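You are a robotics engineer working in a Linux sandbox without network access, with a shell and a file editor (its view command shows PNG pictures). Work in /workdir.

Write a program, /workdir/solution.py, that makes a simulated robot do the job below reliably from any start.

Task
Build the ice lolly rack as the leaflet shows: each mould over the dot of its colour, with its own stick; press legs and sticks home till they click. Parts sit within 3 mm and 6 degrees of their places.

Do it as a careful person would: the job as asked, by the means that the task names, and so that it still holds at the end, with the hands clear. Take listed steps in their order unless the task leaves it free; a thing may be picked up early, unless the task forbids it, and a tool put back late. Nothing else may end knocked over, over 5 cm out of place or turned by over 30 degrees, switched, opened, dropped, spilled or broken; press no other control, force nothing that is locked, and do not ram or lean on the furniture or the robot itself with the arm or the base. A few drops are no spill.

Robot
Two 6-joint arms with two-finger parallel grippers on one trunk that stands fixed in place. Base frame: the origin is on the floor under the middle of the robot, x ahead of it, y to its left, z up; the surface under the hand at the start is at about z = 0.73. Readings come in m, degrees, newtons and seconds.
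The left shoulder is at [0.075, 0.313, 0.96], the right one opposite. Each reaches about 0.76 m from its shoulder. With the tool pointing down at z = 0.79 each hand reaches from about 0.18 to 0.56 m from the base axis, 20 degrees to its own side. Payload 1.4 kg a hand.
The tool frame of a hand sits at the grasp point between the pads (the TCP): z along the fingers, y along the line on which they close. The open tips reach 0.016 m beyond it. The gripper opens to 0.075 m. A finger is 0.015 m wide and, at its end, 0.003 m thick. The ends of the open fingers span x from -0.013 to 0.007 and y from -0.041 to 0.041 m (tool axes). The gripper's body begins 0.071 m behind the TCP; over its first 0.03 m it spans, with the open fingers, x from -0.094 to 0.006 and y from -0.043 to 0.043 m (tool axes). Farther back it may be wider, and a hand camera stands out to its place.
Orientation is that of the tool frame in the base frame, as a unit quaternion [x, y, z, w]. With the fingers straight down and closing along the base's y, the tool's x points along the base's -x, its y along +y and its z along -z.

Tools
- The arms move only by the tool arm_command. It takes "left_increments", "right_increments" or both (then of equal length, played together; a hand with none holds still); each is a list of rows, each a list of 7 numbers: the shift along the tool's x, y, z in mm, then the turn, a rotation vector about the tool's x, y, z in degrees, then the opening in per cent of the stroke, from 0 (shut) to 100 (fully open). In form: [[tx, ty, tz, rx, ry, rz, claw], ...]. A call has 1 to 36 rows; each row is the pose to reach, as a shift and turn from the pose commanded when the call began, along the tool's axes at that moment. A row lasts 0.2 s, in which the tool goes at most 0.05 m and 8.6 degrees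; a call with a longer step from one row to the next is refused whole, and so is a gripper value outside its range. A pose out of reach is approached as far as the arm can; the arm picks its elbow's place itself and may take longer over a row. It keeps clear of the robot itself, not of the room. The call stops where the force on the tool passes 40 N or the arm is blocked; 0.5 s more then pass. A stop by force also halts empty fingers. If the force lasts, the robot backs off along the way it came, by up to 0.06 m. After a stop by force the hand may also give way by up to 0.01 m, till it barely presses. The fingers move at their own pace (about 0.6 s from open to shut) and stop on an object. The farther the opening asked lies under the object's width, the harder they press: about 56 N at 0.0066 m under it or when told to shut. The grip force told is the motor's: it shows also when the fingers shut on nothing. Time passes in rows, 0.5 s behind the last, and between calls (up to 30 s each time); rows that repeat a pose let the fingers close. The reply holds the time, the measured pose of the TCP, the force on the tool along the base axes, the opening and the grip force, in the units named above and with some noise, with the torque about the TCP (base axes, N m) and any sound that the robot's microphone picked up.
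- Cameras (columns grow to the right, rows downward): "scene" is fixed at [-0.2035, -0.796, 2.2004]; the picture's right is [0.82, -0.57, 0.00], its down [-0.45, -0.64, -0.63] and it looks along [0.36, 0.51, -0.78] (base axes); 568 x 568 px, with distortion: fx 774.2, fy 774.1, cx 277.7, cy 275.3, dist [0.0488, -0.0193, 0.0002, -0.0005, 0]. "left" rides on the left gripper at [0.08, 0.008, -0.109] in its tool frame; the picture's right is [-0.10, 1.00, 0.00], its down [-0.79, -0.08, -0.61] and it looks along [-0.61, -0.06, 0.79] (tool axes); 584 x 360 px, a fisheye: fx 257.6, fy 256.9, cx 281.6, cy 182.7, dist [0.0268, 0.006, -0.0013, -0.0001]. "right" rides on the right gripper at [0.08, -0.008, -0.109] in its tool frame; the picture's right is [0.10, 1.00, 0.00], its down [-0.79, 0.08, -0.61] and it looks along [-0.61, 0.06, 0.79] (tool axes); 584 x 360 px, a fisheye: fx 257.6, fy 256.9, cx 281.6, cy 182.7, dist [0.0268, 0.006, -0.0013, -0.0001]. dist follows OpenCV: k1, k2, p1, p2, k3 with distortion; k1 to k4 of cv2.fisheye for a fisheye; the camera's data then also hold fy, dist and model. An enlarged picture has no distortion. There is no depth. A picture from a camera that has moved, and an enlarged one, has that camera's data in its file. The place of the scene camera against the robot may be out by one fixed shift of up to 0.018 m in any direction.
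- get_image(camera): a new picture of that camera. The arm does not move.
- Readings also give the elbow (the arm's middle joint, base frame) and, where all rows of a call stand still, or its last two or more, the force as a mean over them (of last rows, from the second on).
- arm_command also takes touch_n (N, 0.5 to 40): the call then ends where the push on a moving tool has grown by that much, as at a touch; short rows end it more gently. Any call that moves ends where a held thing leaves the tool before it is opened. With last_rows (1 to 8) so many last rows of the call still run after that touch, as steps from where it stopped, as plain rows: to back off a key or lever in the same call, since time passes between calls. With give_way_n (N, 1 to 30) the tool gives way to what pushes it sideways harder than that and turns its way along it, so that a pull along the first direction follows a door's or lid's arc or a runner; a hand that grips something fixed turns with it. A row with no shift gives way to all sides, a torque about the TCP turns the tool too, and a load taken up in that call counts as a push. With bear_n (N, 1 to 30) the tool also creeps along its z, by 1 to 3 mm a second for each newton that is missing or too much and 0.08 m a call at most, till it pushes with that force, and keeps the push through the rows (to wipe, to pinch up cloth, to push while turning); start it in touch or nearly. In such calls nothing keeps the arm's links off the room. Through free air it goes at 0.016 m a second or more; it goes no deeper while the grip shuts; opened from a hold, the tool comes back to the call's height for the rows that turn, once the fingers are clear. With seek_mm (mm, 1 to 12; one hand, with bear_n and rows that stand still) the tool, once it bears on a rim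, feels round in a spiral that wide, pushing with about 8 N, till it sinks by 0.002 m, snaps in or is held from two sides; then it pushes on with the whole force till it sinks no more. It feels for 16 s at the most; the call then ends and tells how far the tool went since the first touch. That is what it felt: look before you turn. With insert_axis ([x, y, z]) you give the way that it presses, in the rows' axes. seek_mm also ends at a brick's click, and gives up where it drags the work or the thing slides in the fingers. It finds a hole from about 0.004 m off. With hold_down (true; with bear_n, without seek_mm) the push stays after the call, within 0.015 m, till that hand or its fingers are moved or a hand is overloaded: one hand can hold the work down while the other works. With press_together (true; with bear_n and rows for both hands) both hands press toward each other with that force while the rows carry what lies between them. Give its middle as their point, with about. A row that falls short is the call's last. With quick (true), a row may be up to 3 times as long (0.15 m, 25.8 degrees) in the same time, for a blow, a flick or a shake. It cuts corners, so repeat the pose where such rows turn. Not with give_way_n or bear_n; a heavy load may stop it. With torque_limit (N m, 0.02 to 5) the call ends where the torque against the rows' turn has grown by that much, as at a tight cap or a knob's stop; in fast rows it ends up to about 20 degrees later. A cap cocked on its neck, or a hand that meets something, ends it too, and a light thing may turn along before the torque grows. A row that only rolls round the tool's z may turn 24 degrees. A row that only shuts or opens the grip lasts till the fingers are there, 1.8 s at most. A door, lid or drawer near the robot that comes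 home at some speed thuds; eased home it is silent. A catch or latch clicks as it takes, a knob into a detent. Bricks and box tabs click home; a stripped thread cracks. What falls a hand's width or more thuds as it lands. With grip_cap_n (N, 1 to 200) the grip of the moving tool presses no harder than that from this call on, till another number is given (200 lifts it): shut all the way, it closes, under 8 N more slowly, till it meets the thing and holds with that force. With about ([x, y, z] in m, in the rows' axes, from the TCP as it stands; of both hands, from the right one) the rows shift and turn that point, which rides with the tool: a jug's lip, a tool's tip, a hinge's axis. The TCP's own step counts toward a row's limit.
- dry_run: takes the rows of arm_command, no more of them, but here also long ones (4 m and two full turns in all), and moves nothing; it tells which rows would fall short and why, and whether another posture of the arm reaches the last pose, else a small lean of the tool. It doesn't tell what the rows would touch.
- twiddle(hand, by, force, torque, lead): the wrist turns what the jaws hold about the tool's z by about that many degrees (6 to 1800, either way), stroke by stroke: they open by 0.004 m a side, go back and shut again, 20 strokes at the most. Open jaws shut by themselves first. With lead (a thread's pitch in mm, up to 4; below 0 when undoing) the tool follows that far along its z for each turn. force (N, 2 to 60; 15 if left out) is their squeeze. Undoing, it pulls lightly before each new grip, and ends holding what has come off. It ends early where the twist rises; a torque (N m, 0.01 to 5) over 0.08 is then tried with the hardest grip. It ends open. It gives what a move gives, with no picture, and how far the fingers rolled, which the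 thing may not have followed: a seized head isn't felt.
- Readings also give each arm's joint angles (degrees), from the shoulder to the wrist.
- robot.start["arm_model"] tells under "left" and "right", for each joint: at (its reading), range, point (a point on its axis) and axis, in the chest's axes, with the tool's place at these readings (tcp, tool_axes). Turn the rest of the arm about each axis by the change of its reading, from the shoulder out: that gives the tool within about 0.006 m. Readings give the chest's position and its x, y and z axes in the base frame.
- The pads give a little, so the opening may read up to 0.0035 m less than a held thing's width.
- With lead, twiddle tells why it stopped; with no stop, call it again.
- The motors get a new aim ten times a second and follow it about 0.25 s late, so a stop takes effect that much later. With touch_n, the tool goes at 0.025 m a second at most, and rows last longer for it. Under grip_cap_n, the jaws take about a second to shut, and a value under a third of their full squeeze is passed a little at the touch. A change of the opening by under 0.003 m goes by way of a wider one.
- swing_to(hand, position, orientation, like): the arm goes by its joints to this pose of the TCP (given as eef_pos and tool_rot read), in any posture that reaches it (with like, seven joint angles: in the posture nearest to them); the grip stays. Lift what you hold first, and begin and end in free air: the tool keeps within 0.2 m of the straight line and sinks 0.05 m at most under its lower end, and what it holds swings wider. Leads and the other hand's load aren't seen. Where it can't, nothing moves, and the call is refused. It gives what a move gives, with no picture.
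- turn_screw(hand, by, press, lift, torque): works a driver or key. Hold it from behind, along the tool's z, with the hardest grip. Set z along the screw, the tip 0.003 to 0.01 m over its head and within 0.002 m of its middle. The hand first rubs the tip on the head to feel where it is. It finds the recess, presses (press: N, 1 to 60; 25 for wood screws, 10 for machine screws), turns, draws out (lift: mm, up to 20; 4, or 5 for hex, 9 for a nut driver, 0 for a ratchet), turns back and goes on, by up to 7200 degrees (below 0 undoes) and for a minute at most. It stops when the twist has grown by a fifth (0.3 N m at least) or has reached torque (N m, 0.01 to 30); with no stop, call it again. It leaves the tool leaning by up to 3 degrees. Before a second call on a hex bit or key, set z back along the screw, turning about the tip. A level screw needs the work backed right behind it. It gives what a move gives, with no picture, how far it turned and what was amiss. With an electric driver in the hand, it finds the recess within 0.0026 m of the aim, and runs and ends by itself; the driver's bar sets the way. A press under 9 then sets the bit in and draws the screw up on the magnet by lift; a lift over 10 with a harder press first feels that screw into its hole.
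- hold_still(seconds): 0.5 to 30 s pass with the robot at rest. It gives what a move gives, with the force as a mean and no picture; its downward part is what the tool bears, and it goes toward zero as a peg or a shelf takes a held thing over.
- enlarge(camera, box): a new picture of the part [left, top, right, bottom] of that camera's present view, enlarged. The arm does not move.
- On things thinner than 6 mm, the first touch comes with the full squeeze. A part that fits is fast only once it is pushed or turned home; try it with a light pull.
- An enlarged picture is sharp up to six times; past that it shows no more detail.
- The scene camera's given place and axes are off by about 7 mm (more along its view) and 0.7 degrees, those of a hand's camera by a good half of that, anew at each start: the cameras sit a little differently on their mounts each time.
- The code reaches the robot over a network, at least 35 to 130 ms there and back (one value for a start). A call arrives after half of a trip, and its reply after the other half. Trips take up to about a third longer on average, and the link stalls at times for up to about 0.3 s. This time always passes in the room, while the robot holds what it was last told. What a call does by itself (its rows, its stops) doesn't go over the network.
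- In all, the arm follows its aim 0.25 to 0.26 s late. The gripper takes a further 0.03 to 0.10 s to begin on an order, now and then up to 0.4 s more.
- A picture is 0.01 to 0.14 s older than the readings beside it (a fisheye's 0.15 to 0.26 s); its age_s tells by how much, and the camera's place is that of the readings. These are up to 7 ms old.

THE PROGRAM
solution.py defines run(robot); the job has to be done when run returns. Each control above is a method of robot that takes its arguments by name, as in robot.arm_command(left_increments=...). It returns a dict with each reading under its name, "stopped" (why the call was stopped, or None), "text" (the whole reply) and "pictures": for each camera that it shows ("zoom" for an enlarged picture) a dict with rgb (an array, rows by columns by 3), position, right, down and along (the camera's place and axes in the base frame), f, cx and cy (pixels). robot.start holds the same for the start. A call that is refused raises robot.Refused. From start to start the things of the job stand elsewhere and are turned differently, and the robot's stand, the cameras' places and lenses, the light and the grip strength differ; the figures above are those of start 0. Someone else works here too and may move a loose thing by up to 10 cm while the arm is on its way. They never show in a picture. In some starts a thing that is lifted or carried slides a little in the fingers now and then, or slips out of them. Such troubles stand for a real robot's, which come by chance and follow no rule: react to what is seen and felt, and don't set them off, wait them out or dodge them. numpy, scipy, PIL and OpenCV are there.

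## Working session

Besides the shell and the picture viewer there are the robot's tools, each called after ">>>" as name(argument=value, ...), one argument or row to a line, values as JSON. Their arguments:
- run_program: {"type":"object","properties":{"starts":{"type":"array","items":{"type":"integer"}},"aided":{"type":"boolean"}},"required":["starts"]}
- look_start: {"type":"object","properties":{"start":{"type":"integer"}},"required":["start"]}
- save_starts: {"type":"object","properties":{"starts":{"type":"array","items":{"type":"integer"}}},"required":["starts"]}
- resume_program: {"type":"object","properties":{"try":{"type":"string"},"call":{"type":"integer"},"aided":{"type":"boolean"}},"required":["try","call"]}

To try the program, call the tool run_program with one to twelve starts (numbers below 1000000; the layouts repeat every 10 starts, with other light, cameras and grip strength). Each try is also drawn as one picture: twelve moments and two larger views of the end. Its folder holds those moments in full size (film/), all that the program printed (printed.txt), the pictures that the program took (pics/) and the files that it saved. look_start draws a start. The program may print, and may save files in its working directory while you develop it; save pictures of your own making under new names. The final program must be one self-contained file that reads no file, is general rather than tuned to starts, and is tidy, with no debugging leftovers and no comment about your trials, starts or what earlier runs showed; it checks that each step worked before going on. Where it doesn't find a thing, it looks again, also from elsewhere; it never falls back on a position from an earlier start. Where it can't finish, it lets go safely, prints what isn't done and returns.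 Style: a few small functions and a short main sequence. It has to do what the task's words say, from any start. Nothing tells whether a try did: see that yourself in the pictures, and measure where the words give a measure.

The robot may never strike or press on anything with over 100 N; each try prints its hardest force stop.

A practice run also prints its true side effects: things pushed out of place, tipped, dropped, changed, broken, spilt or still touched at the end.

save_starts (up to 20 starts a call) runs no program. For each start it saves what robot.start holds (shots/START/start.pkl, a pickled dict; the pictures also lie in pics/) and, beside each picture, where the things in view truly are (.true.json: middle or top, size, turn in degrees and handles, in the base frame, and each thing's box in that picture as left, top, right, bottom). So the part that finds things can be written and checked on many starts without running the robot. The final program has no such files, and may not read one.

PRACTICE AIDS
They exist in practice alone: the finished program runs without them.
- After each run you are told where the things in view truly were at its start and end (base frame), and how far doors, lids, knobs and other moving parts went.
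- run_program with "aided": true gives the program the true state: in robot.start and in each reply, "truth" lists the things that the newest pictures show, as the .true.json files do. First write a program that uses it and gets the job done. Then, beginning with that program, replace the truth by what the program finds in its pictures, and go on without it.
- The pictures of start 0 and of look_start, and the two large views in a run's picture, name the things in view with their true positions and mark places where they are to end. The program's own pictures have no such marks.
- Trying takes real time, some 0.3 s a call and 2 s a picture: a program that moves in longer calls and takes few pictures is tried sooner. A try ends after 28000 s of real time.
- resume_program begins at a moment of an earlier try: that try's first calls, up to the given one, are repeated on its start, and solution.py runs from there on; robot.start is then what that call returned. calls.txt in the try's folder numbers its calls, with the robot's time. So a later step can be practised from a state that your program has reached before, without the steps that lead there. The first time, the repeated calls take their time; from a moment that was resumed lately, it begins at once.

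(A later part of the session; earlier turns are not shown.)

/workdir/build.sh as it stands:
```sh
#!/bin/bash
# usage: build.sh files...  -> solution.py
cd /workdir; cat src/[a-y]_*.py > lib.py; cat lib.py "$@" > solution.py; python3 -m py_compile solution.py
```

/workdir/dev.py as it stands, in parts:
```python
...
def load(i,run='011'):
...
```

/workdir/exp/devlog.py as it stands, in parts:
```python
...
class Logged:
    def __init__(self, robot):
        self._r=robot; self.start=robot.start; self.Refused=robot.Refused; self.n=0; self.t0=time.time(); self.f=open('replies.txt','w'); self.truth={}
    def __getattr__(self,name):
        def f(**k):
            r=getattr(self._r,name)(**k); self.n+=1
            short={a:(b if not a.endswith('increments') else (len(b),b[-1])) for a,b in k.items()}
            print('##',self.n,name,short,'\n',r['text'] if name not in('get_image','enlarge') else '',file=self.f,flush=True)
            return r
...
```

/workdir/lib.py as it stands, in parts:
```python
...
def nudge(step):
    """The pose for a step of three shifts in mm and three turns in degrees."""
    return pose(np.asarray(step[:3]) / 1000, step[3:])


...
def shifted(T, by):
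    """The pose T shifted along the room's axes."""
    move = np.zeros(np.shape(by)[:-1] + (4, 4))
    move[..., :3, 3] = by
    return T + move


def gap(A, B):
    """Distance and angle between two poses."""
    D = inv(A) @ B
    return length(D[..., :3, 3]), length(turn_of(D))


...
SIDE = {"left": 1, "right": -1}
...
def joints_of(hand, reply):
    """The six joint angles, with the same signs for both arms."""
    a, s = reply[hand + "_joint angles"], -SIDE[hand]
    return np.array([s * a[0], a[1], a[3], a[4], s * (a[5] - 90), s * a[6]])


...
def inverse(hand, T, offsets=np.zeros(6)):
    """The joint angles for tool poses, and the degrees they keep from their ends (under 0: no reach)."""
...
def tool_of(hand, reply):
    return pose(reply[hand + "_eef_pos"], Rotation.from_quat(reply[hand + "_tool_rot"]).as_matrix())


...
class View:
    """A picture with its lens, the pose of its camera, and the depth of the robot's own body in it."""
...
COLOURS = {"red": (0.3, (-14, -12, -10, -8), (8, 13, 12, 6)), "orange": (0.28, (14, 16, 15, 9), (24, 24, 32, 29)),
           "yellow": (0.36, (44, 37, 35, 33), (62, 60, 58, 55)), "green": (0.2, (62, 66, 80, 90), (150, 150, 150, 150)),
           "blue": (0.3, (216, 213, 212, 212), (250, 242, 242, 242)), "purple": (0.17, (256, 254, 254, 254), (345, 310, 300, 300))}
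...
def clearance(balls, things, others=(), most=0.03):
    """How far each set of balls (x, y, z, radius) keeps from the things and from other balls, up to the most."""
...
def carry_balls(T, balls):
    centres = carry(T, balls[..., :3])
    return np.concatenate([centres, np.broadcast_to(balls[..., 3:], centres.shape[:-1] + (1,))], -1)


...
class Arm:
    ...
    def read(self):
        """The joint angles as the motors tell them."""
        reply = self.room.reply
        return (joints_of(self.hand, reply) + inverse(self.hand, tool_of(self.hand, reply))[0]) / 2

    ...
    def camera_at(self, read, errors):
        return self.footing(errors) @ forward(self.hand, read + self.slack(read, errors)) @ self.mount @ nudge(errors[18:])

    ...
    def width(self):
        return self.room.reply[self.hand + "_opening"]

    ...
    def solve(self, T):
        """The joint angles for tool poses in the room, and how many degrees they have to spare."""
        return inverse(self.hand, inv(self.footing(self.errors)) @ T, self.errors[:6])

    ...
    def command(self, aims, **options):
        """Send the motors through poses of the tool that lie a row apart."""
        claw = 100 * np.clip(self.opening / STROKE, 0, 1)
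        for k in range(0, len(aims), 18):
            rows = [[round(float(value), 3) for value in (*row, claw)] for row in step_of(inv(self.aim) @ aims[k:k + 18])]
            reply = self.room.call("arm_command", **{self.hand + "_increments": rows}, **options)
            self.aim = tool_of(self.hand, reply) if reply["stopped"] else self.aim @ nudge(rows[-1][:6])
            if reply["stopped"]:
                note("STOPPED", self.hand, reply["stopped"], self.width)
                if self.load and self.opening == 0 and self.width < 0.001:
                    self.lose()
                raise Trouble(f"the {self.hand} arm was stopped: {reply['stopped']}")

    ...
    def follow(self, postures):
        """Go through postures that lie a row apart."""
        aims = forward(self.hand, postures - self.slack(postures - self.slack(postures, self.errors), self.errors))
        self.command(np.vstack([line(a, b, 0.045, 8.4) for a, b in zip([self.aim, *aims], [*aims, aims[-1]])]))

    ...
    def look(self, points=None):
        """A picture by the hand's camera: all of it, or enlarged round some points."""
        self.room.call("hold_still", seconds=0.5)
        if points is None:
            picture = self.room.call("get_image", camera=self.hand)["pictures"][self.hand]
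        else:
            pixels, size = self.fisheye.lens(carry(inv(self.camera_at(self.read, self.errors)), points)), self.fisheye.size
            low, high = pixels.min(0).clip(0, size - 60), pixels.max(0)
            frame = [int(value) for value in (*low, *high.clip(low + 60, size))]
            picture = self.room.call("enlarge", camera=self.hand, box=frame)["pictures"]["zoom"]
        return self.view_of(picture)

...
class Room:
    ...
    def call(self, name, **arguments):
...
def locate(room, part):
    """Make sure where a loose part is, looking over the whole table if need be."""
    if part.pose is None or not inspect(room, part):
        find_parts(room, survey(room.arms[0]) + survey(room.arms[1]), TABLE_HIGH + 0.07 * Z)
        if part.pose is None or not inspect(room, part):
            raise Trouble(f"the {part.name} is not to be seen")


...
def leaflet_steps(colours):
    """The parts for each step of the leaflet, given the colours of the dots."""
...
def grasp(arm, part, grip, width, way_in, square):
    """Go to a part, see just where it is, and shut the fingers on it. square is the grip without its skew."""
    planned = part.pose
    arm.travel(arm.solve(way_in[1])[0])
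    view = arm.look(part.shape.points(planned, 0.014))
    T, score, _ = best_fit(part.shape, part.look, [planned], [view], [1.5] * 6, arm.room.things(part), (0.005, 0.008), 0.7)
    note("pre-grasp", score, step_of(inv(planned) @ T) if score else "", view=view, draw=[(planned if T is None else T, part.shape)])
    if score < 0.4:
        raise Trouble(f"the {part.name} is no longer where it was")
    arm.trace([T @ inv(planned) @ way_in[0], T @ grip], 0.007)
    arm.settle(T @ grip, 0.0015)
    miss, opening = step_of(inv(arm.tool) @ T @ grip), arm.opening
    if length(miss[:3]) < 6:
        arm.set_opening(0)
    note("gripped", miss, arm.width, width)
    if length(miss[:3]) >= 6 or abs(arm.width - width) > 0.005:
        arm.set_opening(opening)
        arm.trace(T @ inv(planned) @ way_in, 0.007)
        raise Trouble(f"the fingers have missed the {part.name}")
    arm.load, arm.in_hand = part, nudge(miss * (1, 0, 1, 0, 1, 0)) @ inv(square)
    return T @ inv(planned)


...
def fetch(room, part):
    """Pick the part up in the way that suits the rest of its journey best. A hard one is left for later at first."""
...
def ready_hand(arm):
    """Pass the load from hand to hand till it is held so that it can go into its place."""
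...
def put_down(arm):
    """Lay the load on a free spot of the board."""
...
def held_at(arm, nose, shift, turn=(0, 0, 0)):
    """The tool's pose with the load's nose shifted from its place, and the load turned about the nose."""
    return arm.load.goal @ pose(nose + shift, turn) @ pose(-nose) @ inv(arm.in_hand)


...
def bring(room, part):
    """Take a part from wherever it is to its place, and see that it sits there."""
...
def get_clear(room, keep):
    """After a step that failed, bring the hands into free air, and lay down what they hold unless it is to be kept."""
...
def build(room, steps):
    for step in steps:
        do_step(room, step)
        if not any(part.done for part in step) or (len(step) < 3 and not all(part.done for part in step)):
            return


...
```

```bash
cd /workdir && cat t19.py | head -30; ls v/found*; ls runs; cat exp/e8.py; tail -5 runs/018_start7/replies.txt; ls runs/013_start7 | head -30
```

```text
from dev import *
import time
t0=time.time(); K={k.name:k for k in kinds()}; print({n:len(k.grips.T) for n,k in K.items()},time.time()-t0)
def setup(i):
    room=load(i); F=pickle.load(open(f'v/found{i}.pkl','rb')); room.views=None
    P=[Part(K['mould'],c,pose((0,y/1e3,.076))) for c,y in zip(COLOURS,HOLE_Y)]+[Part(K['stick'],c,pose((0,y/1e3,.091))) for c,y in zip(COLOURS,HOLE_Y)]+[Part(K['plate'],'white',pose((0,0,.076))),Part(K['pan'],'grey',pose((0,0,-.01))),Part(K['leg'],'grey',pose((0,.137,0))),Part(K['leg'],'grey',pose((0,-.137,0)))]
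    for p,T in zip(P,F):
        h=clearance(carry_balls(T[None],p.shape.balls),room.fixed)[0]; p.pose=shifted(T,-Z*min(h,0))
    room.parts=[P[k] for k in (13,14,15,12,*range(12))]
    return room
if __name__=='__main__':
  for i in map(int,sys.argv[1:]):
    room=setup(i); out=[]; t0=time.time()
    for p in room.parts:
        g=p.kind.grips; pc=[pick_costs(a,p) for a in room.arms]; qc=[place_costs(a,p,g.T,g.width).min(0) for a in room.arms]
        d=min((a+b).min() for a,b in zip(pc,qc)); f=lambda c:'-' if not np.isfinite(c).any() else '%.1f'%c.min()
        out.append(f"{p.look[:2]}{p.kind.name[:2]} {'D%.1f'%d if d<1.5 else f(pc[0])+'/'+f(pc[1])+'>'+f(qc[0])+'/'+f(qc[1])+('d%.1f'%d if d<9 else '')}{' !!' if not np.isfinite(pc).any() else ''}"); p.pose=p.goal
    print(i,'%.0fs'%(time.time()-t0),' | '.join(out))
v/found0.pkl
v/found1.pkl
v/found2.pkl
v/found3.pkl
v/found4.pkl
v/found5.pkl
v/found6.pkl
v/found7.pkl
v/found8.pkl
v/found9.pkl
002_start1
003_start1
004_start6
005_start9
006_start10
007_start10
008_start10
008_start11
009_start10
009_start11
010_start10
010_start11
010_start12
010_start13
010_start14
010_start15
010_start16
010_start17
010_start18
010_start19
011_start10
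011_start11
011_start12
011_start13
011_start14
011_start15
011_start16
011_start17
011_start18
011_start19
012_start9
013_start7
014_start7
015_start7
016_start7
017_start7
018_start7
def check(arm,part):
    for v in close_views(arm,carry(part.pose,part.shape.balls[:,:3]),1,part):
        T,s,_=fit(part.shape,part.look,part.pose,[v],[3,3,5,3,3,3],.006,arm.room.things(part)); note('after',s,step_of(inv(part.pose)@T),view=v,draw=[(T,part.shape)])
def do(room,part):
    note('=====',part.name)
    arm=next((a for a in room.arms if a.load is part),None)
    if arm is None:
        inspect(room.arms[int(part.pose[1,3]<0)],part); note('inspected',part.score,step_of(part.pose))
        arm=fetch(room,part); dump(room,'held '+part.name)
    arm=ready_hand(arm); put_in(arm); check(arm,part); dump(room,'done '+part.name)
def run(robot):
    room=restore(Logged(robot),'/workdir/runs/013_start7/state_0143_surveyed.pkl')
    try:
        for part in room.parts[1:7]:
            if not part.done: do(room,part)
    except Exception: traceback.print_exc()
right_elbow: [0.0202, -0.2464, 1.2095]
left joints allow a turn about the tool's z of: [150.0, -90.0]
chest position: [0.0001, -0.0001, 0.9599]
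chest axes: [[1.0, 0.0, 0.0], [0.0, 1.0, 0.0], [0.0, 0.0, 1.0]]
head pan, tilt: [-5.5, 63.5]
calls.txt
film
film.png
log.txt
n001.jpg
n002.jpg
n003.jpg
n004.jpg
n005.jpg
n006.jpg
n007.jpg
n008.jpg
n009.jpg
n010.jpg
pics
printed.txt
replies.txt
solution.py
state_0143_surveyed.pkl
state_0170_above_pan.pkl
state_0174_put_pan.pkl
state_0207_above_leg.pkl
state_0211_put_leg.pkl
```

```bash
cd /workdir && cat > fake.py <<'EOF'
"""offline kinematic stand-in: perception stubbed, planning real"""
import sys, os, time, pickle, traceback
sys.path.insert(0,'/workdir')
import lib
from dev import *
T0=time.time()
class Fake:
    Refused=RuntimeError
    def __init__(s,start,room): s.start=start; s.room=room; s.n=0; s.t=0; s.aim={h:tool_of(h,start) for h in SIDE}; s.open={h:.075 for h in SIDE}; s.stop={h:0 for h in SIDE}; s.pics=0; s.text=''
    def reply(s):
        r=dict(stopped=None,text=s.text,t=s.t); s.text=''
        for h,T in s.aim.items():
            q,sp=inverse(h,T); sg=-SIDE[h]
            if sp<-2: print('   !!! joint limit',h,q,sp)
            r[h+'_eef_pos']=T[:3,3]; r[h+'_tool_rot']=Rotation.from_matrix(T[:3,:3]).as_quat(); r[h+'_opening']=max(s.open[h],s.stop[h]); r[h+'_force']=np.zeros(3)
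            r[h+'_joint angles']=[sg*q[0],q[1],0,q[2],q[3],90+sg*q[4],sg*q[5]]
        s.n+=1; return r
    def arm_command(s,**k):
        for h in SIDE:
            rows=k.get(h+'_increments')
            if rows:
                P=np.array([np.eye(4)]+[nudge(r[:6]) for r in rows]); far,ang=gap(P[:-1],P[1:])
                assert far.max()<=.05 and ang.max()<=8.6 and len(rows)<=36,(far,ang)
                s.aim[h]=s.aim[h]@P[-1]; s.open[h]=rows[-1][6]/100*.075; s.t+=.2*len(rows)+.65
                if s.open[h]>s.stop[h]+.002 and s.open[h]>0 and getattr(s,'held',{}).get(h): s.stop[h]=0; s.held[h]=False
        return s.reply()
    def hold_still(s,seconds): s.t+=seconds+.15; return s.reply()
def note(*a,view=None,draw=()):
    f=lambda x: '%.4g'%x if isinstance(x,float) else str(x)
    if a[0] in('watch','onto','pre-grasp','sits','inspect','gripped'): return
    print('#%d t%.0f c%.0f'%(R.robot.n,R.robot.t,time.time()-T0),*map(f,a),flush=True)
def show(tag,arm,nose):
    if tag.startswith('press'): arm.room.sounds+='heard: snap' if arm.load.kind.clicks else ''
lib.note=note; lib.show=show; lib.dump=lambda *a:None
def look(self,points=None):
    self.room.call('hold_still',seconds=.5); self.room.robot.pics+=1; self.room.robot.n+=1
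    v=View.__new__(View); v.T=self.camera_at(self.read,self.errors); v.size=np.array([584,360]); v.f=self.fisheye.f; v.centre=self.fisheye.centre; v.dist=self.fisheye.dist; return v
Arm.look=look
lib.fit=lambda shape,look,T,*a,**k:(T,.95,np.eye(6))
lib.best_fit=lambda shape,look,starts,*a,**k:(starts[0],.95,np.eye(6))
def push(self,T,point,force,rows):
    if force[2]<-2.9: T=held_at(self,np.zeros(3),np.zeros(3))
    self.follow(np.linspace(self.q,self.solve(T)[0],rows+1)[1:])
Arm.push=push
_grasp=lib.grasp
def grasp(arm,part,grip,width,*a):
    _so=arm.set_opening
    def so(o,**k):
        if o==0: R.robot.stop[arm.hand]=width-.001; R.robot.held[arm.hand]=True
        _so(o,**k)
    arm.set_opening=so
    try: return _grasp(arm,part,grip,width,*a)
    finally: del arm.set_opening
lib.grasp=grasp
def setup(i):
    global R
    room=load(i); room.views=None; F=pickle.load(open(f'/workdir/v/found{i}.pkl','rb'))
    room.steps=leaflet_steps(list(COLOURS)); room.parts=sum(room.steps,[])
    for p,k in zip(room.parts[1:],(13,14,15,12,*range(12))):
        T=F[k]; h=clearance(carry_balls(T[None],p.shape.balls),room.fixed)[0]; p.pose=shifted(T,-Z*min(h,0)); p.score=.9
    room.robot=Fake(room.robot.start,room); room.robot.held={}; room.reply=room.robot.reply(); R=room
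    return room
if __name__=='__main__':
  for i in map(int,sys.argv[1:]):
    room=setup(i); print('LAYOUT',i); T0=time.time()
    try: build(room,room.steps)
    except Exception: traceback.print_exc(file=sys.stdout)
    print('END',i,[p.name for p in room.parts if not p.done],'calls',room.robot.n,'pics',room.robot.pics,'t',round(room.robot.t),'cpu',round(time.time()-T0),flush=True)
EOF
./build.sh exp/devlog.py; export OMP_NUM_THREADS=1; (timeout 500 python3 fake.py 7 > v/f7.txt 2>&1 &  timeout 500 python3 fake.py 0 > v/f0.txt 2>&1; wait); cut -c1-200 v/f7.txt | tail -70
```

```text
LAYOUT 7
#1 t0 c0 ===== pan 0
#9 t12 c4 try right 1.083 [  1.     0.     6.1   24.58 177.08   1.59   0.42]
#16 t25 c4 own right 0.3164 pass None
#36 t57 c4 ===== leg 0
#45 t73 c8 try left 0.3734 [  0.     1.    -2.67  30.75 178.45   0.3    0.63]
#52 t84 c8 own left 0.0002933 pass None
#70 t112 c8 ===== leg 0
#78 t126 c10 try left 0.6425 [  1.     0.     0.3   49.77 145.24   2.65   5.12]
#85 t139 c10 own left 0.1428 pass None
#103 t170 c11 ===== plate 0
#112 t184 c13 try left 0.4512 [  1.     1.     1.27  -5.   192.2   -1.7   -1.5 ]
#122 t205 c13 own left 0.01807 pass None
#144 t238 c13 ===== red mould 0
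#153 t251 c29 try right 1.199 [  1.     1.    -3.    15.   217.45   0.     0.  ]
#163 t273 c29 own right 0.3352 pass None
#179 t298 c29 ===== orange mould 0
#187 t312 c30 try left 1.581 [  0.     0.    -2.18  14.38 113.07  -0.07  -1.24]
#195 t327 c31 own left 0.8522 pass None
#213 t359 c31 ===== yellow mould 0
#222 t373 c33 try right 1.149 [  0.     0.    -4.46  14.21 147.65  -3.79  -5.59]
#229 t385 c33 own right 0.3384 pass None
#246 t412 c33 ===== green mould 0
#255 t427 c45 try right 1.727 [  1.     1.    -4.67  15.33 249.26   5.12   4.59]
#257 t433 c46 try right 1.84 [  1.     1.     4.66  14.59 228.67  13.74  11.07]
#266 t451 c46 own right 0.4859 pass None
#284 t481 c47 ===== blue mould 0
#292 t495 c57 try right 3.231 [  1.     0.    -8.19  15.76 101.39 -10.24   5.42]
#302 t518 c58 own right 1.554 pass None
#320 t549 c59 ===== purple mould 0
#329 t564 c68 try left 1.223 [  0.     0.    10.12  15.42 145.72   0.6   -2.84]
#339 t586 c68 own left 0.3499 pass None
#355 t614 c69 ===== red stick 0
#363 t628 c80 try right 2.796 [  0.     0.     0.11 -21.22 309.04   8.27   5.73]
#370 t640 c80 own right 83.07 pass (np.float64(2.266033332431357), np.float64(0.0085), array([  8.05,   0.  ,  31.86,   0.  , 163.1 ,   0.  ]), array([-99.62, -88.39, 108.68, -45.76, -49.44, -80.02]))
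#388 t671 c81 own left 0.03606 pass None
#405 t700 c81 ===== orange stick 0
#413 t713 c95 try right 2.923 [  1.     1.    -1.14  -2.61 276.45   1.12   4.14]
#421 t727 c95 own right 41.12 pass (np.float64(2.3163634643309576), np.float64(0.0085), array([   2.52,   -0.  ,   39.73, -177.2 ,   -0.  ,   31.64]), array([-170.27,   91.82,  104.42,  -48.07,  -82.3
#436 t752 c95 own left 0.05124 pass None
#456 t788 c96 ===== yellow stick 0
#465 t803 c110 try right 2.849 [  1.     0.     0.15 -21.46 318.17  -5.56  -6.5 ]
#473 t817 c110 own right 58.61 pass (np.float64(2.2717603322173727), np.float64(0.0205), array([  0.  ,   2.05,  29.58, 114.42, 114.42, -23.66]), array([-108.65,  -28.56,  293.94,  -52.19,   79.09,   
#492 t852 c110 own left 0.07685 pass None
#510 t880 c111 ===== green stick 0
#518 t893 c121 try right 2.932 [  1.     1.    -0.94 -27.54 332.92  -2.22   4.05]
#525 t906 c121 own right 66.33 pass (np.float64(2.278664123929733), np.float64(0.0205), array([  0.  ,   2.05,  29.58, 114.42, 114.42, -23.66]), array([-144.42,  147.81,  127.87,    1.39,  114.07,  12
#541 t932 c121 own left 0.08375 pass None
#560 t966 c122 ===== blue stick 0
#568 t979 c126 try right 2.593 [  1.     0.    -4.42   2.89 107.   -13.92  -3.77]
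#575 t991 c126 own right 0.9432 pass None
#594 t1025 c126 ===== purple stick 0
#604 t1045 c131 try right 3.3 [  1.     1.     7.88   2.02 323.55   5.93   4.43]
#611 t1057 c131 own right 63.33 pass (np.float64(2.4058237699348877), np.float64(0.0085), array([  -3.84,   -0.  ,   27.94, -167.2 ,   -0.  ,   66.67]), array([-122.45,  228.77,  142.92,  -64.48,  -85
#628 t1089 c132 own left 0.2257 pass None
END 7 [] calls 648 pics 111 t 1128 cpu 133
```

```bash
cd /workdir && python3 - <<'EOF'
s=open('exp/devlog.py').read()
s=s.replace("""            r=getattr(self._r,name)(**k); self.n+=1
""","""            if time.time()-self.t0>BUDGET[0]: raise TimeoutError('budget')
            r=getattr(self._r,name)(**k); self.n+=1
            if name in('get_image','enlarge') and r.get('truth'): print(json.dumps([self.n,r['truth']],default=str),file=self.tf,flush=True)
""").replace("self.truth={}","self.tf=open('truth.jsonl','w')").replace("_N=[0];","BUDGET=[9e9]; _N=[0];")
open('exp/devlog.py','w').write(s)
EOF
cat > exp/e9.py <<'EOF'
BUDGET[0]=32*60
def dev_step(room,part,most=3):
    while not part.done and part.failures<most:
        note("=====", part.name, part.failures)
        try: bring(room,part)
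        except Trouble as trouble:
            note("TROUBLE",trouble); part.failures+=1; get_clear(room,keep=part.failures<most)
def build(room,steps):
    for part in sum(steps[1:4],[]):
        if part.kind.name!='plate' or all(p.done for p in steps[2]): dev_step(room,part)
    order=np.random.default_rng(int(time.time()*1e3)).permutation(6)
    for k in order:
        m,s=steps[4][k],steps[5][k]
        if steps[3][0].done: dev_step(room,m,2)
        if m.done: dev_step(room,s,2)
        elif not steps[3][0].done:
            try:
                note('===== trial',s.name); locate(room,s); arm=ready_hand(fetch(room,s)); note('READY'); put_down(arm)
            except Trouble as trouble: note("TROUBLE",trouble); get_clear(room,keep=False)
EOF
./build.sh exp/devlog.py exp/e9.py; tail -3 v/f0.txt | cut -c1-200
```

```text
#640 t1103 c113 own right 51.69 pass (np.float64(2.917712961928428), np.float64(0.0465), array([  -0.  ,   -4.09,    6.12, -104.62, -104.62,  -37.23]), array([-133.47,  -24.34,  270.08,  104.85,   29.
#656 t1129 c113 own left 0.6943 pass None
END 0 [] calls 674 pics 118 t 1158 cpu 114
```

>>> run_program(
  starts=[20,22,23,24,25,26,27,29],
  aided=true,
)

```text
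start 20: the program ran to its end; ended at 822 s after 481 calls; force stops 0; side effects: lolly leg1 is still touched; picture: runs/019_start20/film.png
truly, at the start (base frame, m): drip pan middle [0.37, -0.21, 0.752], turned -90.0 degrees; rack plate middle [0.33, 0.09, 0.756], turned -90.0 degrees; lolly mould middle [0.63, 0.425, 0.77], turned 12.0 degrees; lolly mould middle [0.45, 0.513, 0.781], turned 88.0 degrees; lolly mould middle [0.443, 0.341, 0.781], turned -97.0 degrees; lolly mould middle [0.49, 0.411, 0.781], turned -44.0 degrees; lolly mould middle [0.563, 0.191, 0.781], turned 98.0 degrees; lolly mould middle [0.502, 0.282, 0.781], turned 176.0 degrees; rack leg middle [0.375, 0.425, 0.791], turned -90.0 degrees; rack leg middle [0.375, 0.345, 0.791], turned -90.0 degrees; lolly stick middle [0.471, -0.215, 0.758], turned 30.0 degrees; lolly stick middle [0.652, -0.138, 0.745], turned 97.0 degrees; lolly stick middle [0.458, -0.323, 0.753], turned 142.0 degrees; lolly stick middle [0.441, -0.285, 0.754], turned 48.0 degrees; lolly stick middle [0.577, -0.026, 0.758], turned -159.0 degrees; lolly stick middle [0.284, -0.15, 0.76], turned 26.0 degrees
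truly, at the end (base frame, m): drip pan middle [0.451, 0.088, 0.758], turned -90.0 degrees; rack plate middle [0.33, 0.09, 0.756], turned -90.0 degrees; lolly mould middle [0.63, 0.425, 0.77], turned 12.0 degrees; lolly mould middle [0.45, 0.513, 0.781], turned 88.0 degrees; lolly mould middle [0.443, 0.341, 0.781], turned -97.0 degrees; lolly mould middle [0.49, 0.411, 0.781], turned -44.0 degrees; lolly mould middle [0.563, 0.191, 0.781], turned 98.0 degrees; lolly mould middle [0.502, 0.282, 0.781], turned 176.0 degrees; rack leg middle [0.454, 0.226, 0.797], turned 89.0 degrees; rack leg middle [0.457, -0.053, 0.797], turned 91.0 degrees; lolly stick middle [0.471, -0.215, 0.758], turned 30.0 degrees; lolly stick middle [0.652, -0.138, 0.745], turned 97.0 degrees; lolly stick middle [0.442, -0.283, 0.755], turned -132.0 degrees; lolly stick middle [0.576, -0.026, 0.758], turned -159.0 degrees; lolly stick middle [0.278, -0.145, 0.76], turned 38.0 degrees; lolly rack foot middle [0.453, 0.089, 0.749], turned -90.0 degrees
CRASH

start 22: the program ran to its end; ended at 1009 s after 595 calls; force stops 0; side effects: lolly yellow stick is still touched; picture: runs/019_start22/film.png
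truly, at the start (base frame, m): drip pan middle [0.394, -0.444, 0.752], turned 100.0 degrees; rack plate middle [0.33, -0.06, 0.756], turned -90.0 degrees; lolly mould middle [0.482, 0.267, 0.781], turned 18.0 degrees; lolly mould middle [0.299, 0.149, 0.781], turned -180.0 degrees; lolly mould middle [0.633, 0.218, 0.77], turned 75.0 degrees; lolly mould middle [0.549, 0.04, 0.781], turned -29.0 degrees; lolly mould middle [0.473, 0.336, 0.781], turned 179.0 degrees; lolly mould middle [0.366, 0.351, 0.781], turned 161.0 degrees; rack leg middle [0.375, 0.275, 0.791], turned -90.0 degrees; rack leg middle [0.375, 0.195, 0.791], turned -90.0 degrees; lolly stick middle [0.482, -0.427, 0.758], turned -54.0 degrees; lolly stick middle [0.477, -0.259, 0.758], turned 18.0 degrees; lolly stick middle [0.606, -0.489, 0.747], turned 108.0 degrees; lolly stick middle [0.647, -0.316, 0.746], turned -85.0 degrees; lolly stick middle [0.369, -0.206, 0.758], turned 139.0 degrees; lolly stick middle [0.602, -0.411, 0.76], turned -175.0 degrees
truly, at the end (base frame, m): drip pan middle [0.453, -0.065, 0.758], turned -90.0 degrees; rack plate middle [0.545, -0.062, 0.744], turned -88.0 degrees; lolly mould middle [0.482, 0.267, 0.781], turned 18.0 degrees; lolly mould middle [0.299, 0.149, 0.781], turned -180.0 degrees; lolly mould middle [0.633, 0.218, 0.77], turned 75.0 degrees; lolly mould middle [0.603, 0.037, 0.769], turned 0.0 degrees; lolly mould middle [0.473, 0.336, 0.781], turned 179.0 degrees; lolly mould middle [0.366, 0.351, 0.781], turned 161.0 degrees; rack leg middle [0.455, 0.073, 0.796], turned -90.0 degrees; rack leg middle [0.453, -0.201, 0.796], turned -90.0 degrees; lolly stick middle [0.482, -0.427, 0.758], turned -54.0 degrees; lolly stick middle [0.354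, -0.367, 0.758], turned -89.0 degrees; lolly stick middle [0.416, 0.18, 0.818], turned 172.0 degrees; lolly stick middle [0.647, -0.316, 0.746], turned -85.0 degrees; lolly stick middle [0.307, -0.06, 0.758], turned -60.0 degrees; lolly stick middle [0.602, -0.411, 0.76], turned -175.0 degrees
CRASH

start 23: the program ran to its end; ended at 904 s after 497 calls; force stops 0; side effects: lolly green is still touched; picture: runs/019_start23/film.png
truly, at the start (base frame, m): drip pan middle [0.305, -0.334, 0.752], turned 85.0 degrees; rack plate middle [0.33, 0.04, 0.756], turned -90.0 degrees; lolly mould middle [0.614, 0.493, 0.775], turned -7.0 degrees; lolly mould middle [0.503, 0.413, 0.754], turned -96.0 degrees; lolly mould middle [0.599, 0.299, 0.782], turned 13.0 degrees; lolly mould middle [0.393, 0.435, 0.781], turned -53.0 degrees; lolly mould middle [0.55, 0.019, 0.781], turned -70.0 degrees; lolly mould middle [0.46, 0.329, 0.781], turned 137.0 degrees; rack leg middle [0.375, 0.375, 0.791], turned -90.0 degrees; rack leg middle [0.375, 0.295, 0.791], turned -90.0 degrees; lolly stick middle [0.483, -0.285, 0.758], turned -166.0 degrees; lolly stick middle [0.398, -0.144, 0.758], turned -156.0 degrees; lolly stick middle [0.471, -0.436, 0.756], turned -172.0 degrees; lolly stick middle [0.536, -0.088, 0.758], turned 50.0 degrees; lolly stick middle [0.468, -0.169, 0.758], turned -161.0 degrees; lolly stick middle [0.477, -0.357, 0.758], turned 35.0 degrees
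truly, at the end (base frame, m): drip pan middle [0.452, 0.041, 0.758], turned -90.0 degrees; rack plate middle [0.454, 0.04, 0.834], turned -90.0 degrees; lolly mould middle [0.615, 0.493, 0.775], turned -6.0 degrees; lolly mould middle [0.503, 0.413, 0.754], turned -96.0 degrees; lolly mould middle [0.599, 0.299, 0.782], turned 13.0 degrees; lolly mould middle [0.349, 0.144, 0.924], turned -2.0 degrees; lolly mould middle [0.453, -0.02, 0.812], turned -92.0 degrees; lolly mould middle [0.46, 0.329, 0.781], turned 137.0 degrees; rack leg middle [0.454, 0.177, 0.797], turned 90.0 degrees; rack leg middle [0.453, -0.098, 0.796], turned -90.0 degrees; lolly stick middle [0.483, -0.285, 0.758], turned -166.0 degrees; lolly stick middle [0.398, -0.144, 0.758], turned -156.0 degrees; lolly stick middle [0.471, -0.436, 0.756], turned -172.0 degrees; lolly stick middle [0.536, -0.088, 0.758], turned 50.0 degrees; lolly stick middle [0.339, -0.353, 0.758], turned -141.0 degrees; lolly stick middle [0.477, -0.357, 0.758], turned 35.0 degrees
CRASH

start 24: the program ran to its end; ended at 930 s after 579 calls; force stops 0; side effects: none; picture: runs/019_start24/film.png
truly, at the start (base frame, m): drip pan middle [0.42, -0.31, 0.752], turned -90.0 degrees; rack plate middle [0.38, -0.01, 0.756], turned -90.0 degrees; lolly mould middle [0.7, 0.415, 0.77], turned 130.0 degrees; lolly mould middle [0.5, 0.441, 0.776], turned 4.0 degrees; lolly mould middle [0.692, 0.266, 0.77], turned 143.0 degrees; lolly mould middle [0.411, 0.413, 0.781], turned 69.0 degrees; lolly mould middle [0.558, 0.4, 0.782], turned 22.0 degrees; lolly mould middle [0.597, 0.006, 0.781], turned -141.0 degrees; rack leg middle [0.425, 0.325, 0.791], turned -90.0 degrees; rack leg middle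 [0.425, 0.245, 0.791], turned -90.0 degrees; lolly stick middle [0.499, -0.332, 0.758], turned 146.0 degrees; lolly stick middle [0.601, -0.063, 0.758], turned -154.0 degrees; lolly stick middle [0.516, -0.233, 0.758], turned -18.0 degrees; lolly stick middle [0.684, -0.417, 0.747], turned 94.0 degrees; lolly stick middle [0.594, -0.124, 0.758], turned -151.0 degrees; lolly stick middle [0.521, -0.405, 0.758], turned -150.0 degrees
truly, at the end (base frame, m): drip pan middle [0.401, -0.348, 0.752], turned -93.0 degrees; rack plate middle [0.509, -0.013, 0.848], turned -90.0 degrees; lolly mould middle [0.7, 0.415, 0.77], turned 130.0 degrees; lolly mould middle [0.5, 0.442, 0.776], turned 1.0 degrees; lolly mould middle [0.692, 0.266, 0.77], turned 143.0 degrees; lolly mould middle [0.411, 0.413, 0.781], turned 69.0 degrees; lolly mould middle [0.558, 0.4, 0.782], turned 24.0 degrees; lolly mould middle [0.597, 0.006, 0.781], turned -141.0 degrees; rack leg middle [0.503, 0.128, 0.796], turned -90.0 degrees; rack leg middle [0.506, -0.146, 0.797], turned -88.0 degrees; lolly stick middle [0.499, -0.332, 0.758], turned 146.0 degrees; lolly stick middle [0.601, -0.063, 0.758], turned -154.0 degrees; lolly stick middle [0.516, -0.232, 0.758], turned -18.0 degrees; lolly stick middle [0.684, -0.417, 0.747], turned 94.0 degrees; lolly stick middle [0.594, -0.124, 0.758], turned -151.0 degrees; lolly stick middle [0.521, -0.405, 0.758], turned -150.0 degrees
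CRASH

start 25: the program ran to its end; ended at 995 s after 544 calls; force stops 0; side effects: none; picture: runs/019_start25/film.png
truly, at the start (base frame, m): drip pan middle [0.461, -0.433, 0.752], turned -85.0 degrees; rack plate middle [0.33, -0.01, 0.756], turned -90.0 degrees; lolly mould middle [0.46, 0.188, 0.781], turned -69.0 degrees; lolly mould middle [0.358, 0.29, 0.781], turned -91.0 degrees; lolly mould middle [0.449, 0.315, 0.781], turned -54.0 degrees; lolly mould middle [0.425, 0.438, 0.777], turned -152.0 degrees; lolly mould middle [0.645, 0.298, 0.77], turned 58.0 degrees; lolly mould middle [0.495, 0.384, 0.781], turned 16.0 degrees; rack leg middle [0.375, 0.325, 0.791], turned -90.0 degrees; rack leg middle [0.375, 0.245, 0.791], turned -90.0 degrees; lolly stick middle [0.294, -0.236, 0.758], turned -90.0 degrees; lolly stick middle [0.401, -0.188, 0.758], turned -78.0 degrees; lolly stick middle [0.634, -0.294, 0.742], turned -178.0 degrees; lolly stick middle [0.594, -0.36, 0.758], turned 5.0 degrees; lolly stick middle [0.379, -0.254, 0.758], turned 158.0 degrees; lolly stick middle [0.542, -0.013, 0.753], turned 180.0 degrees
truly, at the end (base frame, m): drip pan middle [0.457, -0.016, 0.758], turned 90.0 degrees; rack plate middle [0.456, -0.016, 0.833], turned -90.0 degrees; lolly mould middle [0.46, 0.188, 0.781], turned -69.0 degrees; lolly mould middle [0.456, 0.043, 0.812], turned -89.0 degrees; lolly mould middle [0.449, 0.315, 0.781], turned -54.0 degrees; lolly mould middle [0.455, -0.037, 0.812], turned 90.0 degrees; lolly mould middle [0.645, 0.298, 0.77], turned 58.0 degrees; lolly mould middle [0.495, 0.384, 0.781], turned 16.0 degrees; rack leg middle [0.457, 0.122, 0.796], turned 90.0 degrees; rack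 leg middle [0.456, -0.152, 0.796], turned -90.0 degrees; lolly stick middle [0.294, -0.236, 0.758], turned -90.0 degrees; lolly stick middle [0.401, -0.188, 0.758], turned -78.0 degrees; lolly stick middle [0.634, -0.294, 0.742], turned -178.0 degrees; lolly stick middle [0.455, -0.038, 0.843], turned 89.0 degrees; lolly stick middle [0.379, -0.254, 0.758], turned 158.0 degrees; lolly stick middle [0.546, -0.015, 0.753], turned 180.0 degrees
CRASH

start 26: the program ran to its end; ended at 978 s after 516 calls; force stops 0; side effects: none; picture: runs/019_start26/film.png
truly, at the start (base frame, m): drip pan middle [0.32, -0.31, 0.752], turned -90.0 degrees; rack plate middle [0.28, -0.01, 0.756], turned -90.0 degrees; lolly mould middle [0.475, 0.437, 0.77], turned -88.0 degrees; lolly mould middle [0.285, 0.406, 0.781], turned 61.0 degrees; lolly mould middle [0.41, 0.242, 0.781], turned -37.0 degrees; lolly mould middle [0.589, 0.425, 0.77], turned 67.0 degrees; lolly mould middle [0.609, 0.239, 0.743], turned 174.0 degrees; lolly mould middle [0.513, -0.031, 0.781], turned -105.0 degrees; rack leg middle [0.325, 0.325, 0.791], turned -90.0 degrees; rack leg middle [0.325, 0.245, 0.791], turned -90.0 degrees; lolly stick middle [0.481, -0.507, 0.747], turned -124.0 degrees; lolly stick middle [0.441, -0.287, 0.758], turned 99.0 degrees; lolly stick middle [0.252, -0.359, 0.758], turned 96.0 degrees; lolly stick middle [0.545, -0.374, 0.758], turned -28.0 degrees; lolly stick middle [0.417, -0.206, 0.757], turned -129.0 degrees; lolly stick middle [0.433, -0.368, 0.758], turned 29.0 degrees
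truly, at the end (base frame, m): drip pan middle [0.406, -0.01, 0.758], turned -90.0 degrees; rack plate middle [0.28, -0.01, 0.756], turned -90.0 degrees; lolly mould middle [0.475, 0.437, 0.77], turned -88.0 degrees; lolly mould middle [0.285, 0.406, 0.781], turned 61.0 degrees; lolly mould middle [0.41, 0.242, 0.781], turned -37.0 degrees; lolly mould middle [0.589, 0.425, 0.77], turned 67.0 degrees; lolly mould middle [0.609, 0.239, 0.743], turned 174.0 degrees; lolly mould middle [0.513, -0.031, 0.781], turned -105.0 degrees; rack leg middle [0.405, 0.127, 0.796], turned -89.0 degrees; rack leg middle [0.399, 0.421, 0.745], turned -93.0 degrees; lolly stick middle [0.383, -0.259, 0.756], turned -119.0 degrees; lolly stick middle [0.441, -0.225, 0.758], turned 135.0 degrees; lolly stick middle [0.254, -0.38, 0.758], turned 119.0 degrees; lolly stick middle [0.251, -0.231, 0.758], turned -60.0 degrees; lolly stick middle [0.346, -0.25, 0.76], turned 62.0 degrees; lolly stick middle [0.417, -0.412, 0.758], turned 60.0 degrees
Not in place: leg, plate, red mould, orange mould, yellow mould, green mould, blue mould, purple mould, red stick, orange stick, yellow stick, green stick, blue stick, purple stick.

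start 27: the program ran to its end; ended at 911 s after 546 calls; force stops 0; side effects: lolly yellow stick is still touched; picture: runs/019_start27/film.png
truly, at the start (base frame, m): drip pan middle [0.376, -0.415, 0.752], turned 85.0 degrees; rack plate middle [0.28, -0.01, 0.756], turned -90.0 degrees; lolly mould middle [0.299, 0.206, 0.781], turned 94.0 degrees; lolly mould middle [0.584, 0.318, 0.77], turned 89.0 degrees; lolly mould middle [0.525, -0.129, 0.781], turned 139.0 degrees; lolly mould middle [0.25, 0.317, 0.781], turned 132.0 degrees; lolly mould middle [0.392, 0.39, 0.781], turned 38.0 degrees; lolly mould middle [0.511, 0.014, 0.781], turned 26.0 degrees; rack leg middle [0.325, 0.325, 0.791], turned -90.0 degrees; rack leg middle [0.325, 0.245, 0.791], turned -90.0 degrees; lolly stick middle [0.556, -0.507, 0.747], turned 50.0 degrees; lolly stick middle [0.297, -0.284, 0.758], turned 174.0 degrees; lolly stick middle [0.25, -0.364, 0.758], turned 92.0 degrees; lolly stick middle [0.399, -0.247, 0.758], turned -141.0 degrees; lolly stick middle [0.459, -0.265, 0.758], turned 59.0 degrees; lolly stick middle [0.569, -0.394, 0.752], turned 179.0 degrees
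truly, at the end (base frame, m): drip pan middle [0.404, -0.012, 0.758], turned -91.0 degrees; rack plate middle [0.406, 0.001, 0.834], turned -91.0 degrees; lolly mould middle [0.299, 0.206, 0.781], turned 94.0 degrees; lolly mould middle [0.584, 0.318, 0.77], turned 89.0 degrees; lolly mould middle [0.407, 0.021, 0.813], turned 90.0 degrees; lolly mould middle [0.25, 0.317, 0.781], turned 132.0 degrees; lolly mould middle [0.392, 0.39, 0.781], turned 38.0 degrees; lolly mould middle [0.511, 0.014, 0.781], turned 26.0 degrees; rack leg middle [0.408, 0.131, 0.797], turned 89.0 degrees; rack leg middle [0.403, -0.143, 0.797], turned -91.0 degrees; lolly stick middle [0.556, -0.507, 0.747], turned 50.0 degrees; lolly stick middle [0.297, -0.284, 0.758], turned 174.0 degrees; lolly stick middle [0.391, -0.007, 0.844], turned -92.0 degrees; lolly stick middle [0.399, -0.247, 0.758], turned -141.0 degrees; lolly stick middle [0.459, -0.265, 0.758], turned 59.0 degrees; lolly stick middle [0.569, -0.394, 0.752], turned 180.0 degrees
CRASH

start 29: the program ran to its end; ended at 882 s after 505 calls; force stops 0; side effects: lolly red stick is still touched; picture: runs/019_start29/film.png
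truly, at the start (base frame, m): drip pan middle [0.237, -0.392, 0.752], turned -90.0 degrees; rack plate middle [0.23, -0.06, 0.756], turned -90.0 degrees; lolly mould middle [0.401, 0.353, 0.781], turned 35.0 degrees; lolly mould middle [0.389, 0.191, 0.781], turned 46.0 degrees; lolly mould middle [0.502, 0.365, 0.782], turned 48.0 degrees; lolly mould middle [0.311, 0.131, 0.781], turned 169.0 degrees; lolly mould middle [0.526, 0.199, 0.77], turned -159.0 degrees; lolly mould middle [0.326, 0.354, 0.781], turned 147.0 degrees; rack leg middle [0.275, 0.275, 0.791], turned -90.0 degrees; rack leg middle [0.275, 0.195, 0.791], turned -90.0 degrees; lolly stick middle [0.445, 0.0, 0.758], turned 49.0 degrees; lolly stick middle [0.54, -0.41, 0.743], turned 150.0 degrees; lolly stick middle [0.451, -0.175, 0.758], turned 147.0 degrees; lolly stick middle [0.446, -0.383, 0.758], turned -9.0 degrees; lolly stick middle [0.302, -0.276, 0.758], turned -63.0 degrees; lolly stick middle [0.363, -0.449, 0.758], turned -33.0 degrees
truly, at the end (base frame, m): drip pan middle [0.354, -0.059, 0.758], turned -90.0 degrees; rack plate middle [0.222, 0.026, 0.754], turned -66.0 degrees; lolly mould middle [0.181, 0.117, 0.781], turned 113.0 degrees; lolly mould middle [0.389, 0.191, 0.781], turned 46.0 degrees; lolly mould middle [0.502, 0.365, 0.782], turned 48.0 degrees; lolly mould middle [0.328, 0.184, 0.781], turned 148.0 degrees; lolly mould middle [0.526, 0.199, 0.77], turned -159.0 degrees; lolly mould middle [0.326, 0.354, 0.781], turned 147.0 degrees; rack leg middle [0.324, 0.127, 0.745], turned 5.0 degrees; rack leg middle [0.256, -0.186, 0.757], turned 90.0 degrees; lolly stick middle [0.358, 0.033, 0.927], turned 89.0 degrees; lolly stick middle [0.54, -0.41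, 0.743], turned 150.0 degrees; lolly stick middle [0.451, -0.175, 0.758], turned 147.0 degrees; lolly stick middle [0.446, -0.383, 0.758], turned -9.0 degrees; lolly stick middle [0.302, -0.276, 0.758], turned -63.0 degrees; lolly stick middle [0.363, -0.449, 0.758], turned -33.0 degrees
CRASH
```

```bash
cd /workdir; for s in 20 22 23 24 25 26 27 29; do echo "--- $s"; grep -E "=====|TROUBLE|STOPPED|sits|Error" runs/019_start$s/log.txt | cut -c1-150; done
```

```text
--- 20
#145 t199 r561 c70 ===== pan 0 
#161 t262 r649 c73 STOPPED left stopped in row 9 (left hand): the held thing left the tool; the commanded pose is now the measured one 0.0003 
#161 t262 r649 c73 TROUBLE the pan has left the hand 
#161 t262 r649 c73 ===== pan 1 
#236 t394 r921 c79 sits pan 0.88 [-0.1   0.14 -0.17  0.37  0.78  0.31] [018]
#236 t394 r921 c79 ===== leg 0 
#310 t522 r1193 c86 sits leg 0.8111 [ 1.13 -0.26  2.17 -0.06  0.11  0.07] [033]
#310 t522 r1193 c86 ===== leg 0 
#442 t765 r1768 c115 TROUBLE the leg does not go into its place 
#442 t765 r1768 c115 ===== leg 1 
    if time.time()-self.t0>BUDGET[0]: raise TimeoutError('budget')
TimeoutError: budget
--- 22
#145 t205 r495 c46 ===== pan 0 
#197 t320 r702 c50 sits pan 0.6667 [-1.33 -1.4   0.49 -0.    1.12  0.09] [011]
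#197 t320 r702 c50 ===== leg 0 
#235 t392 r831 c53 sits leg 0.7732 [ 0.54 -0.19  1.34 -0.09 -0.03 -0.02] [018]
#235 t392 r831 c53 ===== leg 0 
#278 t485 r991 c66 sits leg 0.7919 [-0.53 -0.38  2.21  0.02 -0.17  0.32] [025]
#278 t485 r991 c66 ===== plate 0 
#336 t582 r1201 c70 sits plate 0.0744 [ 0.43 -0.1   0.69 -0.53  0.16 -0.24] [036]
#354 t611 r1244 c71 sits plate 0.2137 [ 2.09 -0.92  0.06 -0.19  0.83  0.58] [038]
#354 t611 r1244 c71 TROUBLE the plate does not sit in its place 
#354 t611 r1244 c71 ===== plate 1 
#439 t721 r1440 c83 TROUBLE the plate is not to be seen 
#439 t721 r1440 c83 ===== plate 2 
#509 t816 r1602 c93 TROUBLE the plate is not to be seen 
#509 t816 r1602 c93 ===== trial orange stick 
#528 t866 r1669 c98 ===== trial blue stick 
#548 t910 r1742 c107 ===== trial yellow stick 
    note('===== trial',s.name); locate(room,s); arm=ready_hand(fetch(room,s)); note('READY'); put_down(arm)
    if time.time()-self.t0>BUDGET[0]: raise TimeoutError('budget')
TimeoutError: budget
--- 23
#145 t207 r514 c48 ===== pan 0 
#196 t325 r741 c52 sits pan 0.4182 [-0.69 -0.24  1.56  0.26 -0.14  0.06] [011]
#196 t325 r741 c52 ===== leg 0 
#235 t402 r891 c56 sits leg 0.6919 [ 0.6   0.08  1.61 -0.28  0.5  -0.01] [018]
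#235 t402 r891 c56 ===== leg 0 
#307 t525 r1151 c62 sits leg 0.6601 [-0.18  0.5   1.53 -0.16 -0.21  0.06] [033]
#307 t525 r1151 c62 ===== plate 0 
#348 t599 r1316 c66 sits plate 0.1526 [-0.55  1.11 -0.88  0.01  0.04  0.05] [040]
#365 t626 r1360 c67 sits plate 0.926 [-0.59 -0.28  4.69  0.22  0.14 -0.14] [042]
#365 t626 r1360 c67 ===== blue mould 0 
#412 t708 r1548 c73 sits blue mould 0.6696 [-2.53  2.12 -0.84  0.2   0.26 -0.25] [053]
#412 t708 r1548 c73 ===== blue stick 0 
#458 t809 r1740 c96 TROUBLE the blue stick is not seen well in the hand 
#458 t809 r1740 c96 ===== blue stick 1 
#467 t826 r1775 c97 TROUBLE the blue stick is not seen well in the hand 
#474 t848 r1813 c98 ===== green mould 0 
    if time.time()-self.t0>BUDGET[0]: raise TimeoutError('budget')
TimeoutError: budget
--- 24
#144 t196 r481 c50 ===== pan 0 
#224 t352 r820 c54 TROUBLE the pan does not go into its place 
#225 t354 r824 c54 ===== pan 1 
#254 t405 r929 c57 TROUBLE the pan is not seen well in the hand 
#254 t405 r929 c57 ===== pan 2 
#264 t424 r965 c57 TROUBLE the pan is not seen well in the hand 
#271 t444 r999 c58 ===== leg 0 
#308 t512 r1126 c62 sits leg 0.7958 [-0.9   3.29  0.36 -0.43 -0.1   0.24] [033]
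#308 t512 r1126 c62 ===== leg 0 
#347 t588 r1271 c65 sits leg 0.8382 [-0.13  0.3   1.61  0.06  0.09  0.33] [040]
#347 t588 r1271 c65 ===== plate 0 
#408 t696 r1520 c70 sits plate 0.05467 [ 0.85  0.06  0.41 -0.68  0.4   0.24] [051]
#425 t720 r1561 c71 sits plate 0.1433 [ 2.79  1.72 -1.52 -0.06 -0.51  0.  ] [053]
#425 t720 r1561 c71 TROUBLE the plate does not sit in its place 
#425 t720 r1561 c71 ===== plate 1 
#515 t839 r1771 c88 TROUBLE the plate is not to be seen 
#515 t839 r1771 c88 ===== plate 2 
    if time.time()-self.t0>BUDGET[0]: raise TimeoutError('budget')
TimeoutError: budget
--- 25
#145 t219 r498 c46 ===== pan 0 
#183 t317 r660 c49 sits pan 0.8851 [1.43 0.7  1.91 0.2  0.75 0.92] [007]
#183 t317 r660 c49 ===== leg 0 
#215 t379 r770 c54 sits leg 0 [-0.  0.  0.  0.  0. -0.] [012]
#231 t404 r807 c56 sits leg 0.7581 [ 0.97 -0.28  1.83  0.71  0.03  0.04] [014]
#231 t404 r807 c56 ===== leg 0 
#268 t474 r925 c59 sits leg 0.8463 [-0.05 -0.12  1.26  0.24 -0.02 -0.01] [021]
#268 t474 r925 c59 ===== plate 0 
#310 t552 r1064 c63 sits plate 0.0379 [ 0.37 -0.48  0.61  0.09  0.85  0.11] [028]
#327 t576 r1101 c64 sits plate 0.6615 [-0.67 -2.81  8.07  1.75 -2.1  -0.97] [030]
#327 t576 r1101 c64 TROUBLE the plate does not sit in its place 
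#327 t576 r1101 c64 ===== plate 1 
#385 t671 r1317 c67 sits plate 0.5292 [-0.36  0.59  1.71 -0.54 -0.   -1.06] [041]
#385 t671 r1317 c67 ===== green mould 0 
#447 t799 r1562 c85 sits green mould 0.8421 [ 0.88  1.14  0.38  0.36 -0.12  0.5 ] [053]
#447 t799 r1562 c85 ===== green stick 0 
#500 t902 r1751 c96 sits green stick 0.6031 [ 1.08 -2.08  1.15  0.1  -0.99 -0.15] [063]
#500 t902 r1751 c96 ===== orange mould 0 
#535 t980 r1892 c108 sits orange mould 0.8114 [-0.95  0.17  0.18  0.1   0.2   1.  ] [070]
#535 t980 r1892 c108 ===== orange stick 0 
    if time.time()-self.t0>BUDGET[0]: raise TimeoutError('budget')
TimeoutError: budget
--- 26
#144 t205 r512 c60 ===== pan 0 
#179 t294 r657 c64 sits pan 0.5805 [ 1.3   0.11 -0.61 -0.78  1.01  0.07] [007]
#179 t294 r657 c64 ===== leg 0 
#214 t356 r774 c68 sits leg 0.6303 [-0.22  0.19  2.02 -0.17 -0.29  0.14] [014]
#214 t356 r774 c68 ===== leg 0 
#236 t399 r846 c71 TROUBLE the leg is not seen well in the hand 
#236 t399 r846 c71 ===== leg 1 
#261 t437 r933 c74 TROUBLE the leg is not seen well in the hand 
#261 t437 r933 c74 ===== leg 2 
#287 t485 r1031 c77 TROUBLE the leg is not seen well in the hand 
#293 t504 r1064 c78 ===== trial red stick 
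#332 t587 r1214 c89 ===== trial blue stick 
#367 t666 r1356 c105 TROUBLE the fingers have missed the blue stick 
#372 t681 r1383 c105 ===== trial purple stick 
#394 t718 r1441 c108 ===== trial green stick 
#446 t821 r1625 c115 TROUBLE the fingers have missed the green stick 
#452 t836 r1650 c116 ===== trial orange stick 
#488 t915 r1792 c127 TROUBLE the fingers have missed the orange stick 
#496 t938 r1833 c128 ===== trial yellow stick 
--- 27
#143 t198 r481 c44 ===== pan 0 
#229 t360 r806 c49 TROUBLE the pan does not go into its place 
#230 t362 r810 c49 ===== pan 1 
#248 t388 r862 c50 sits pan 0.7011 [ 0.35 -1.22  1.09 -0.23  0.95 -0.57] [023]
#248 t388 r862 c50 ===== leg 0 
#282 t447 r966 c54 sits leg 0 [0. 0. 0. 0. 0. 0.] [028]
#298 t469 r1002 c55 sits leg 0.697 [-0.38  0.91  1.92 -0.43  0.17 -0.08] [030]
#298 t469 r1002 c55 ===== leg 0 
#322 t512 r1074 c60 TROUBLE the leg is not seen well in the hand 
#322 t512 r1074 c60 ===== leg 1 
#376 t593 r1263 c65 sits leg 0.4257 [-2.01 -0.02  1.43 -0.3  -0.32 -0.12] [047]
#376 t593 r1263 c65 ===== plate 0 
#438 t694 r1499 c69 sits plate 0.8711 [-0.11  1.79  2.2   0.43 -0.16  0.23] [058]
#438 t694 r1499 c69 ===== yellow mould 0 
#472 t755 r1601 c73 sits yellow mould 0.7895 [ 0.16  0.08 -0.19 -0.01 -0.04 -0.31] [065]
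#472 t755 r1601 c73 ===== yellow stick 0 
    if time.time()-self.t0>BUDGET[0]: raise TimeoutError('budget')
TimeoutError: budget
--- 29
#144 t194 r504 c55 ===== pan 0 
#223 t350 r826 c62 sits pan 0.5203 [ 0.96  0.15  0.84 -0.22 -0.11 -0.33] [017]
#223 t350 r826 c62 ===== leg 0 
#259 t416 r952 c66 sits leg 0.6554 [ 1.35 -0.33  1.6   0.38 -0.23  0.09] [024]
#259 t416 r952 c66 ===== leg 0 
#300 t496 r1106 c70 sits leg 0.6851 [-0.16 -0.46  2.68 -0.01  0.09  0.48] [031]
#300 t496 r1106 c70 ===== plate 0 
#341 t565 r1245 c73 sits plate 0.9318 [ 2.02  0.03  1.66 -0.02  0.21  0.14] [038]
#341 t565 r1245 c73 ===== red mould 0 
#374 t631 r1378 c83 sits red mould 0.841 [-0.34  0.71 -0.34 -0.1   0.31 -0.7 ] [045]
#374 t631 r1378 c83 ===== red stick 0 
#450 t783 r1709 c105 TROUBLE the red mould is no longer where it was 
#450 t783 r1709 c105 ===== red stick 1 
    if time.time()-self.t0>BUDGET[0]: raise TimeoutError('budget')
TimeoutError: budget
```

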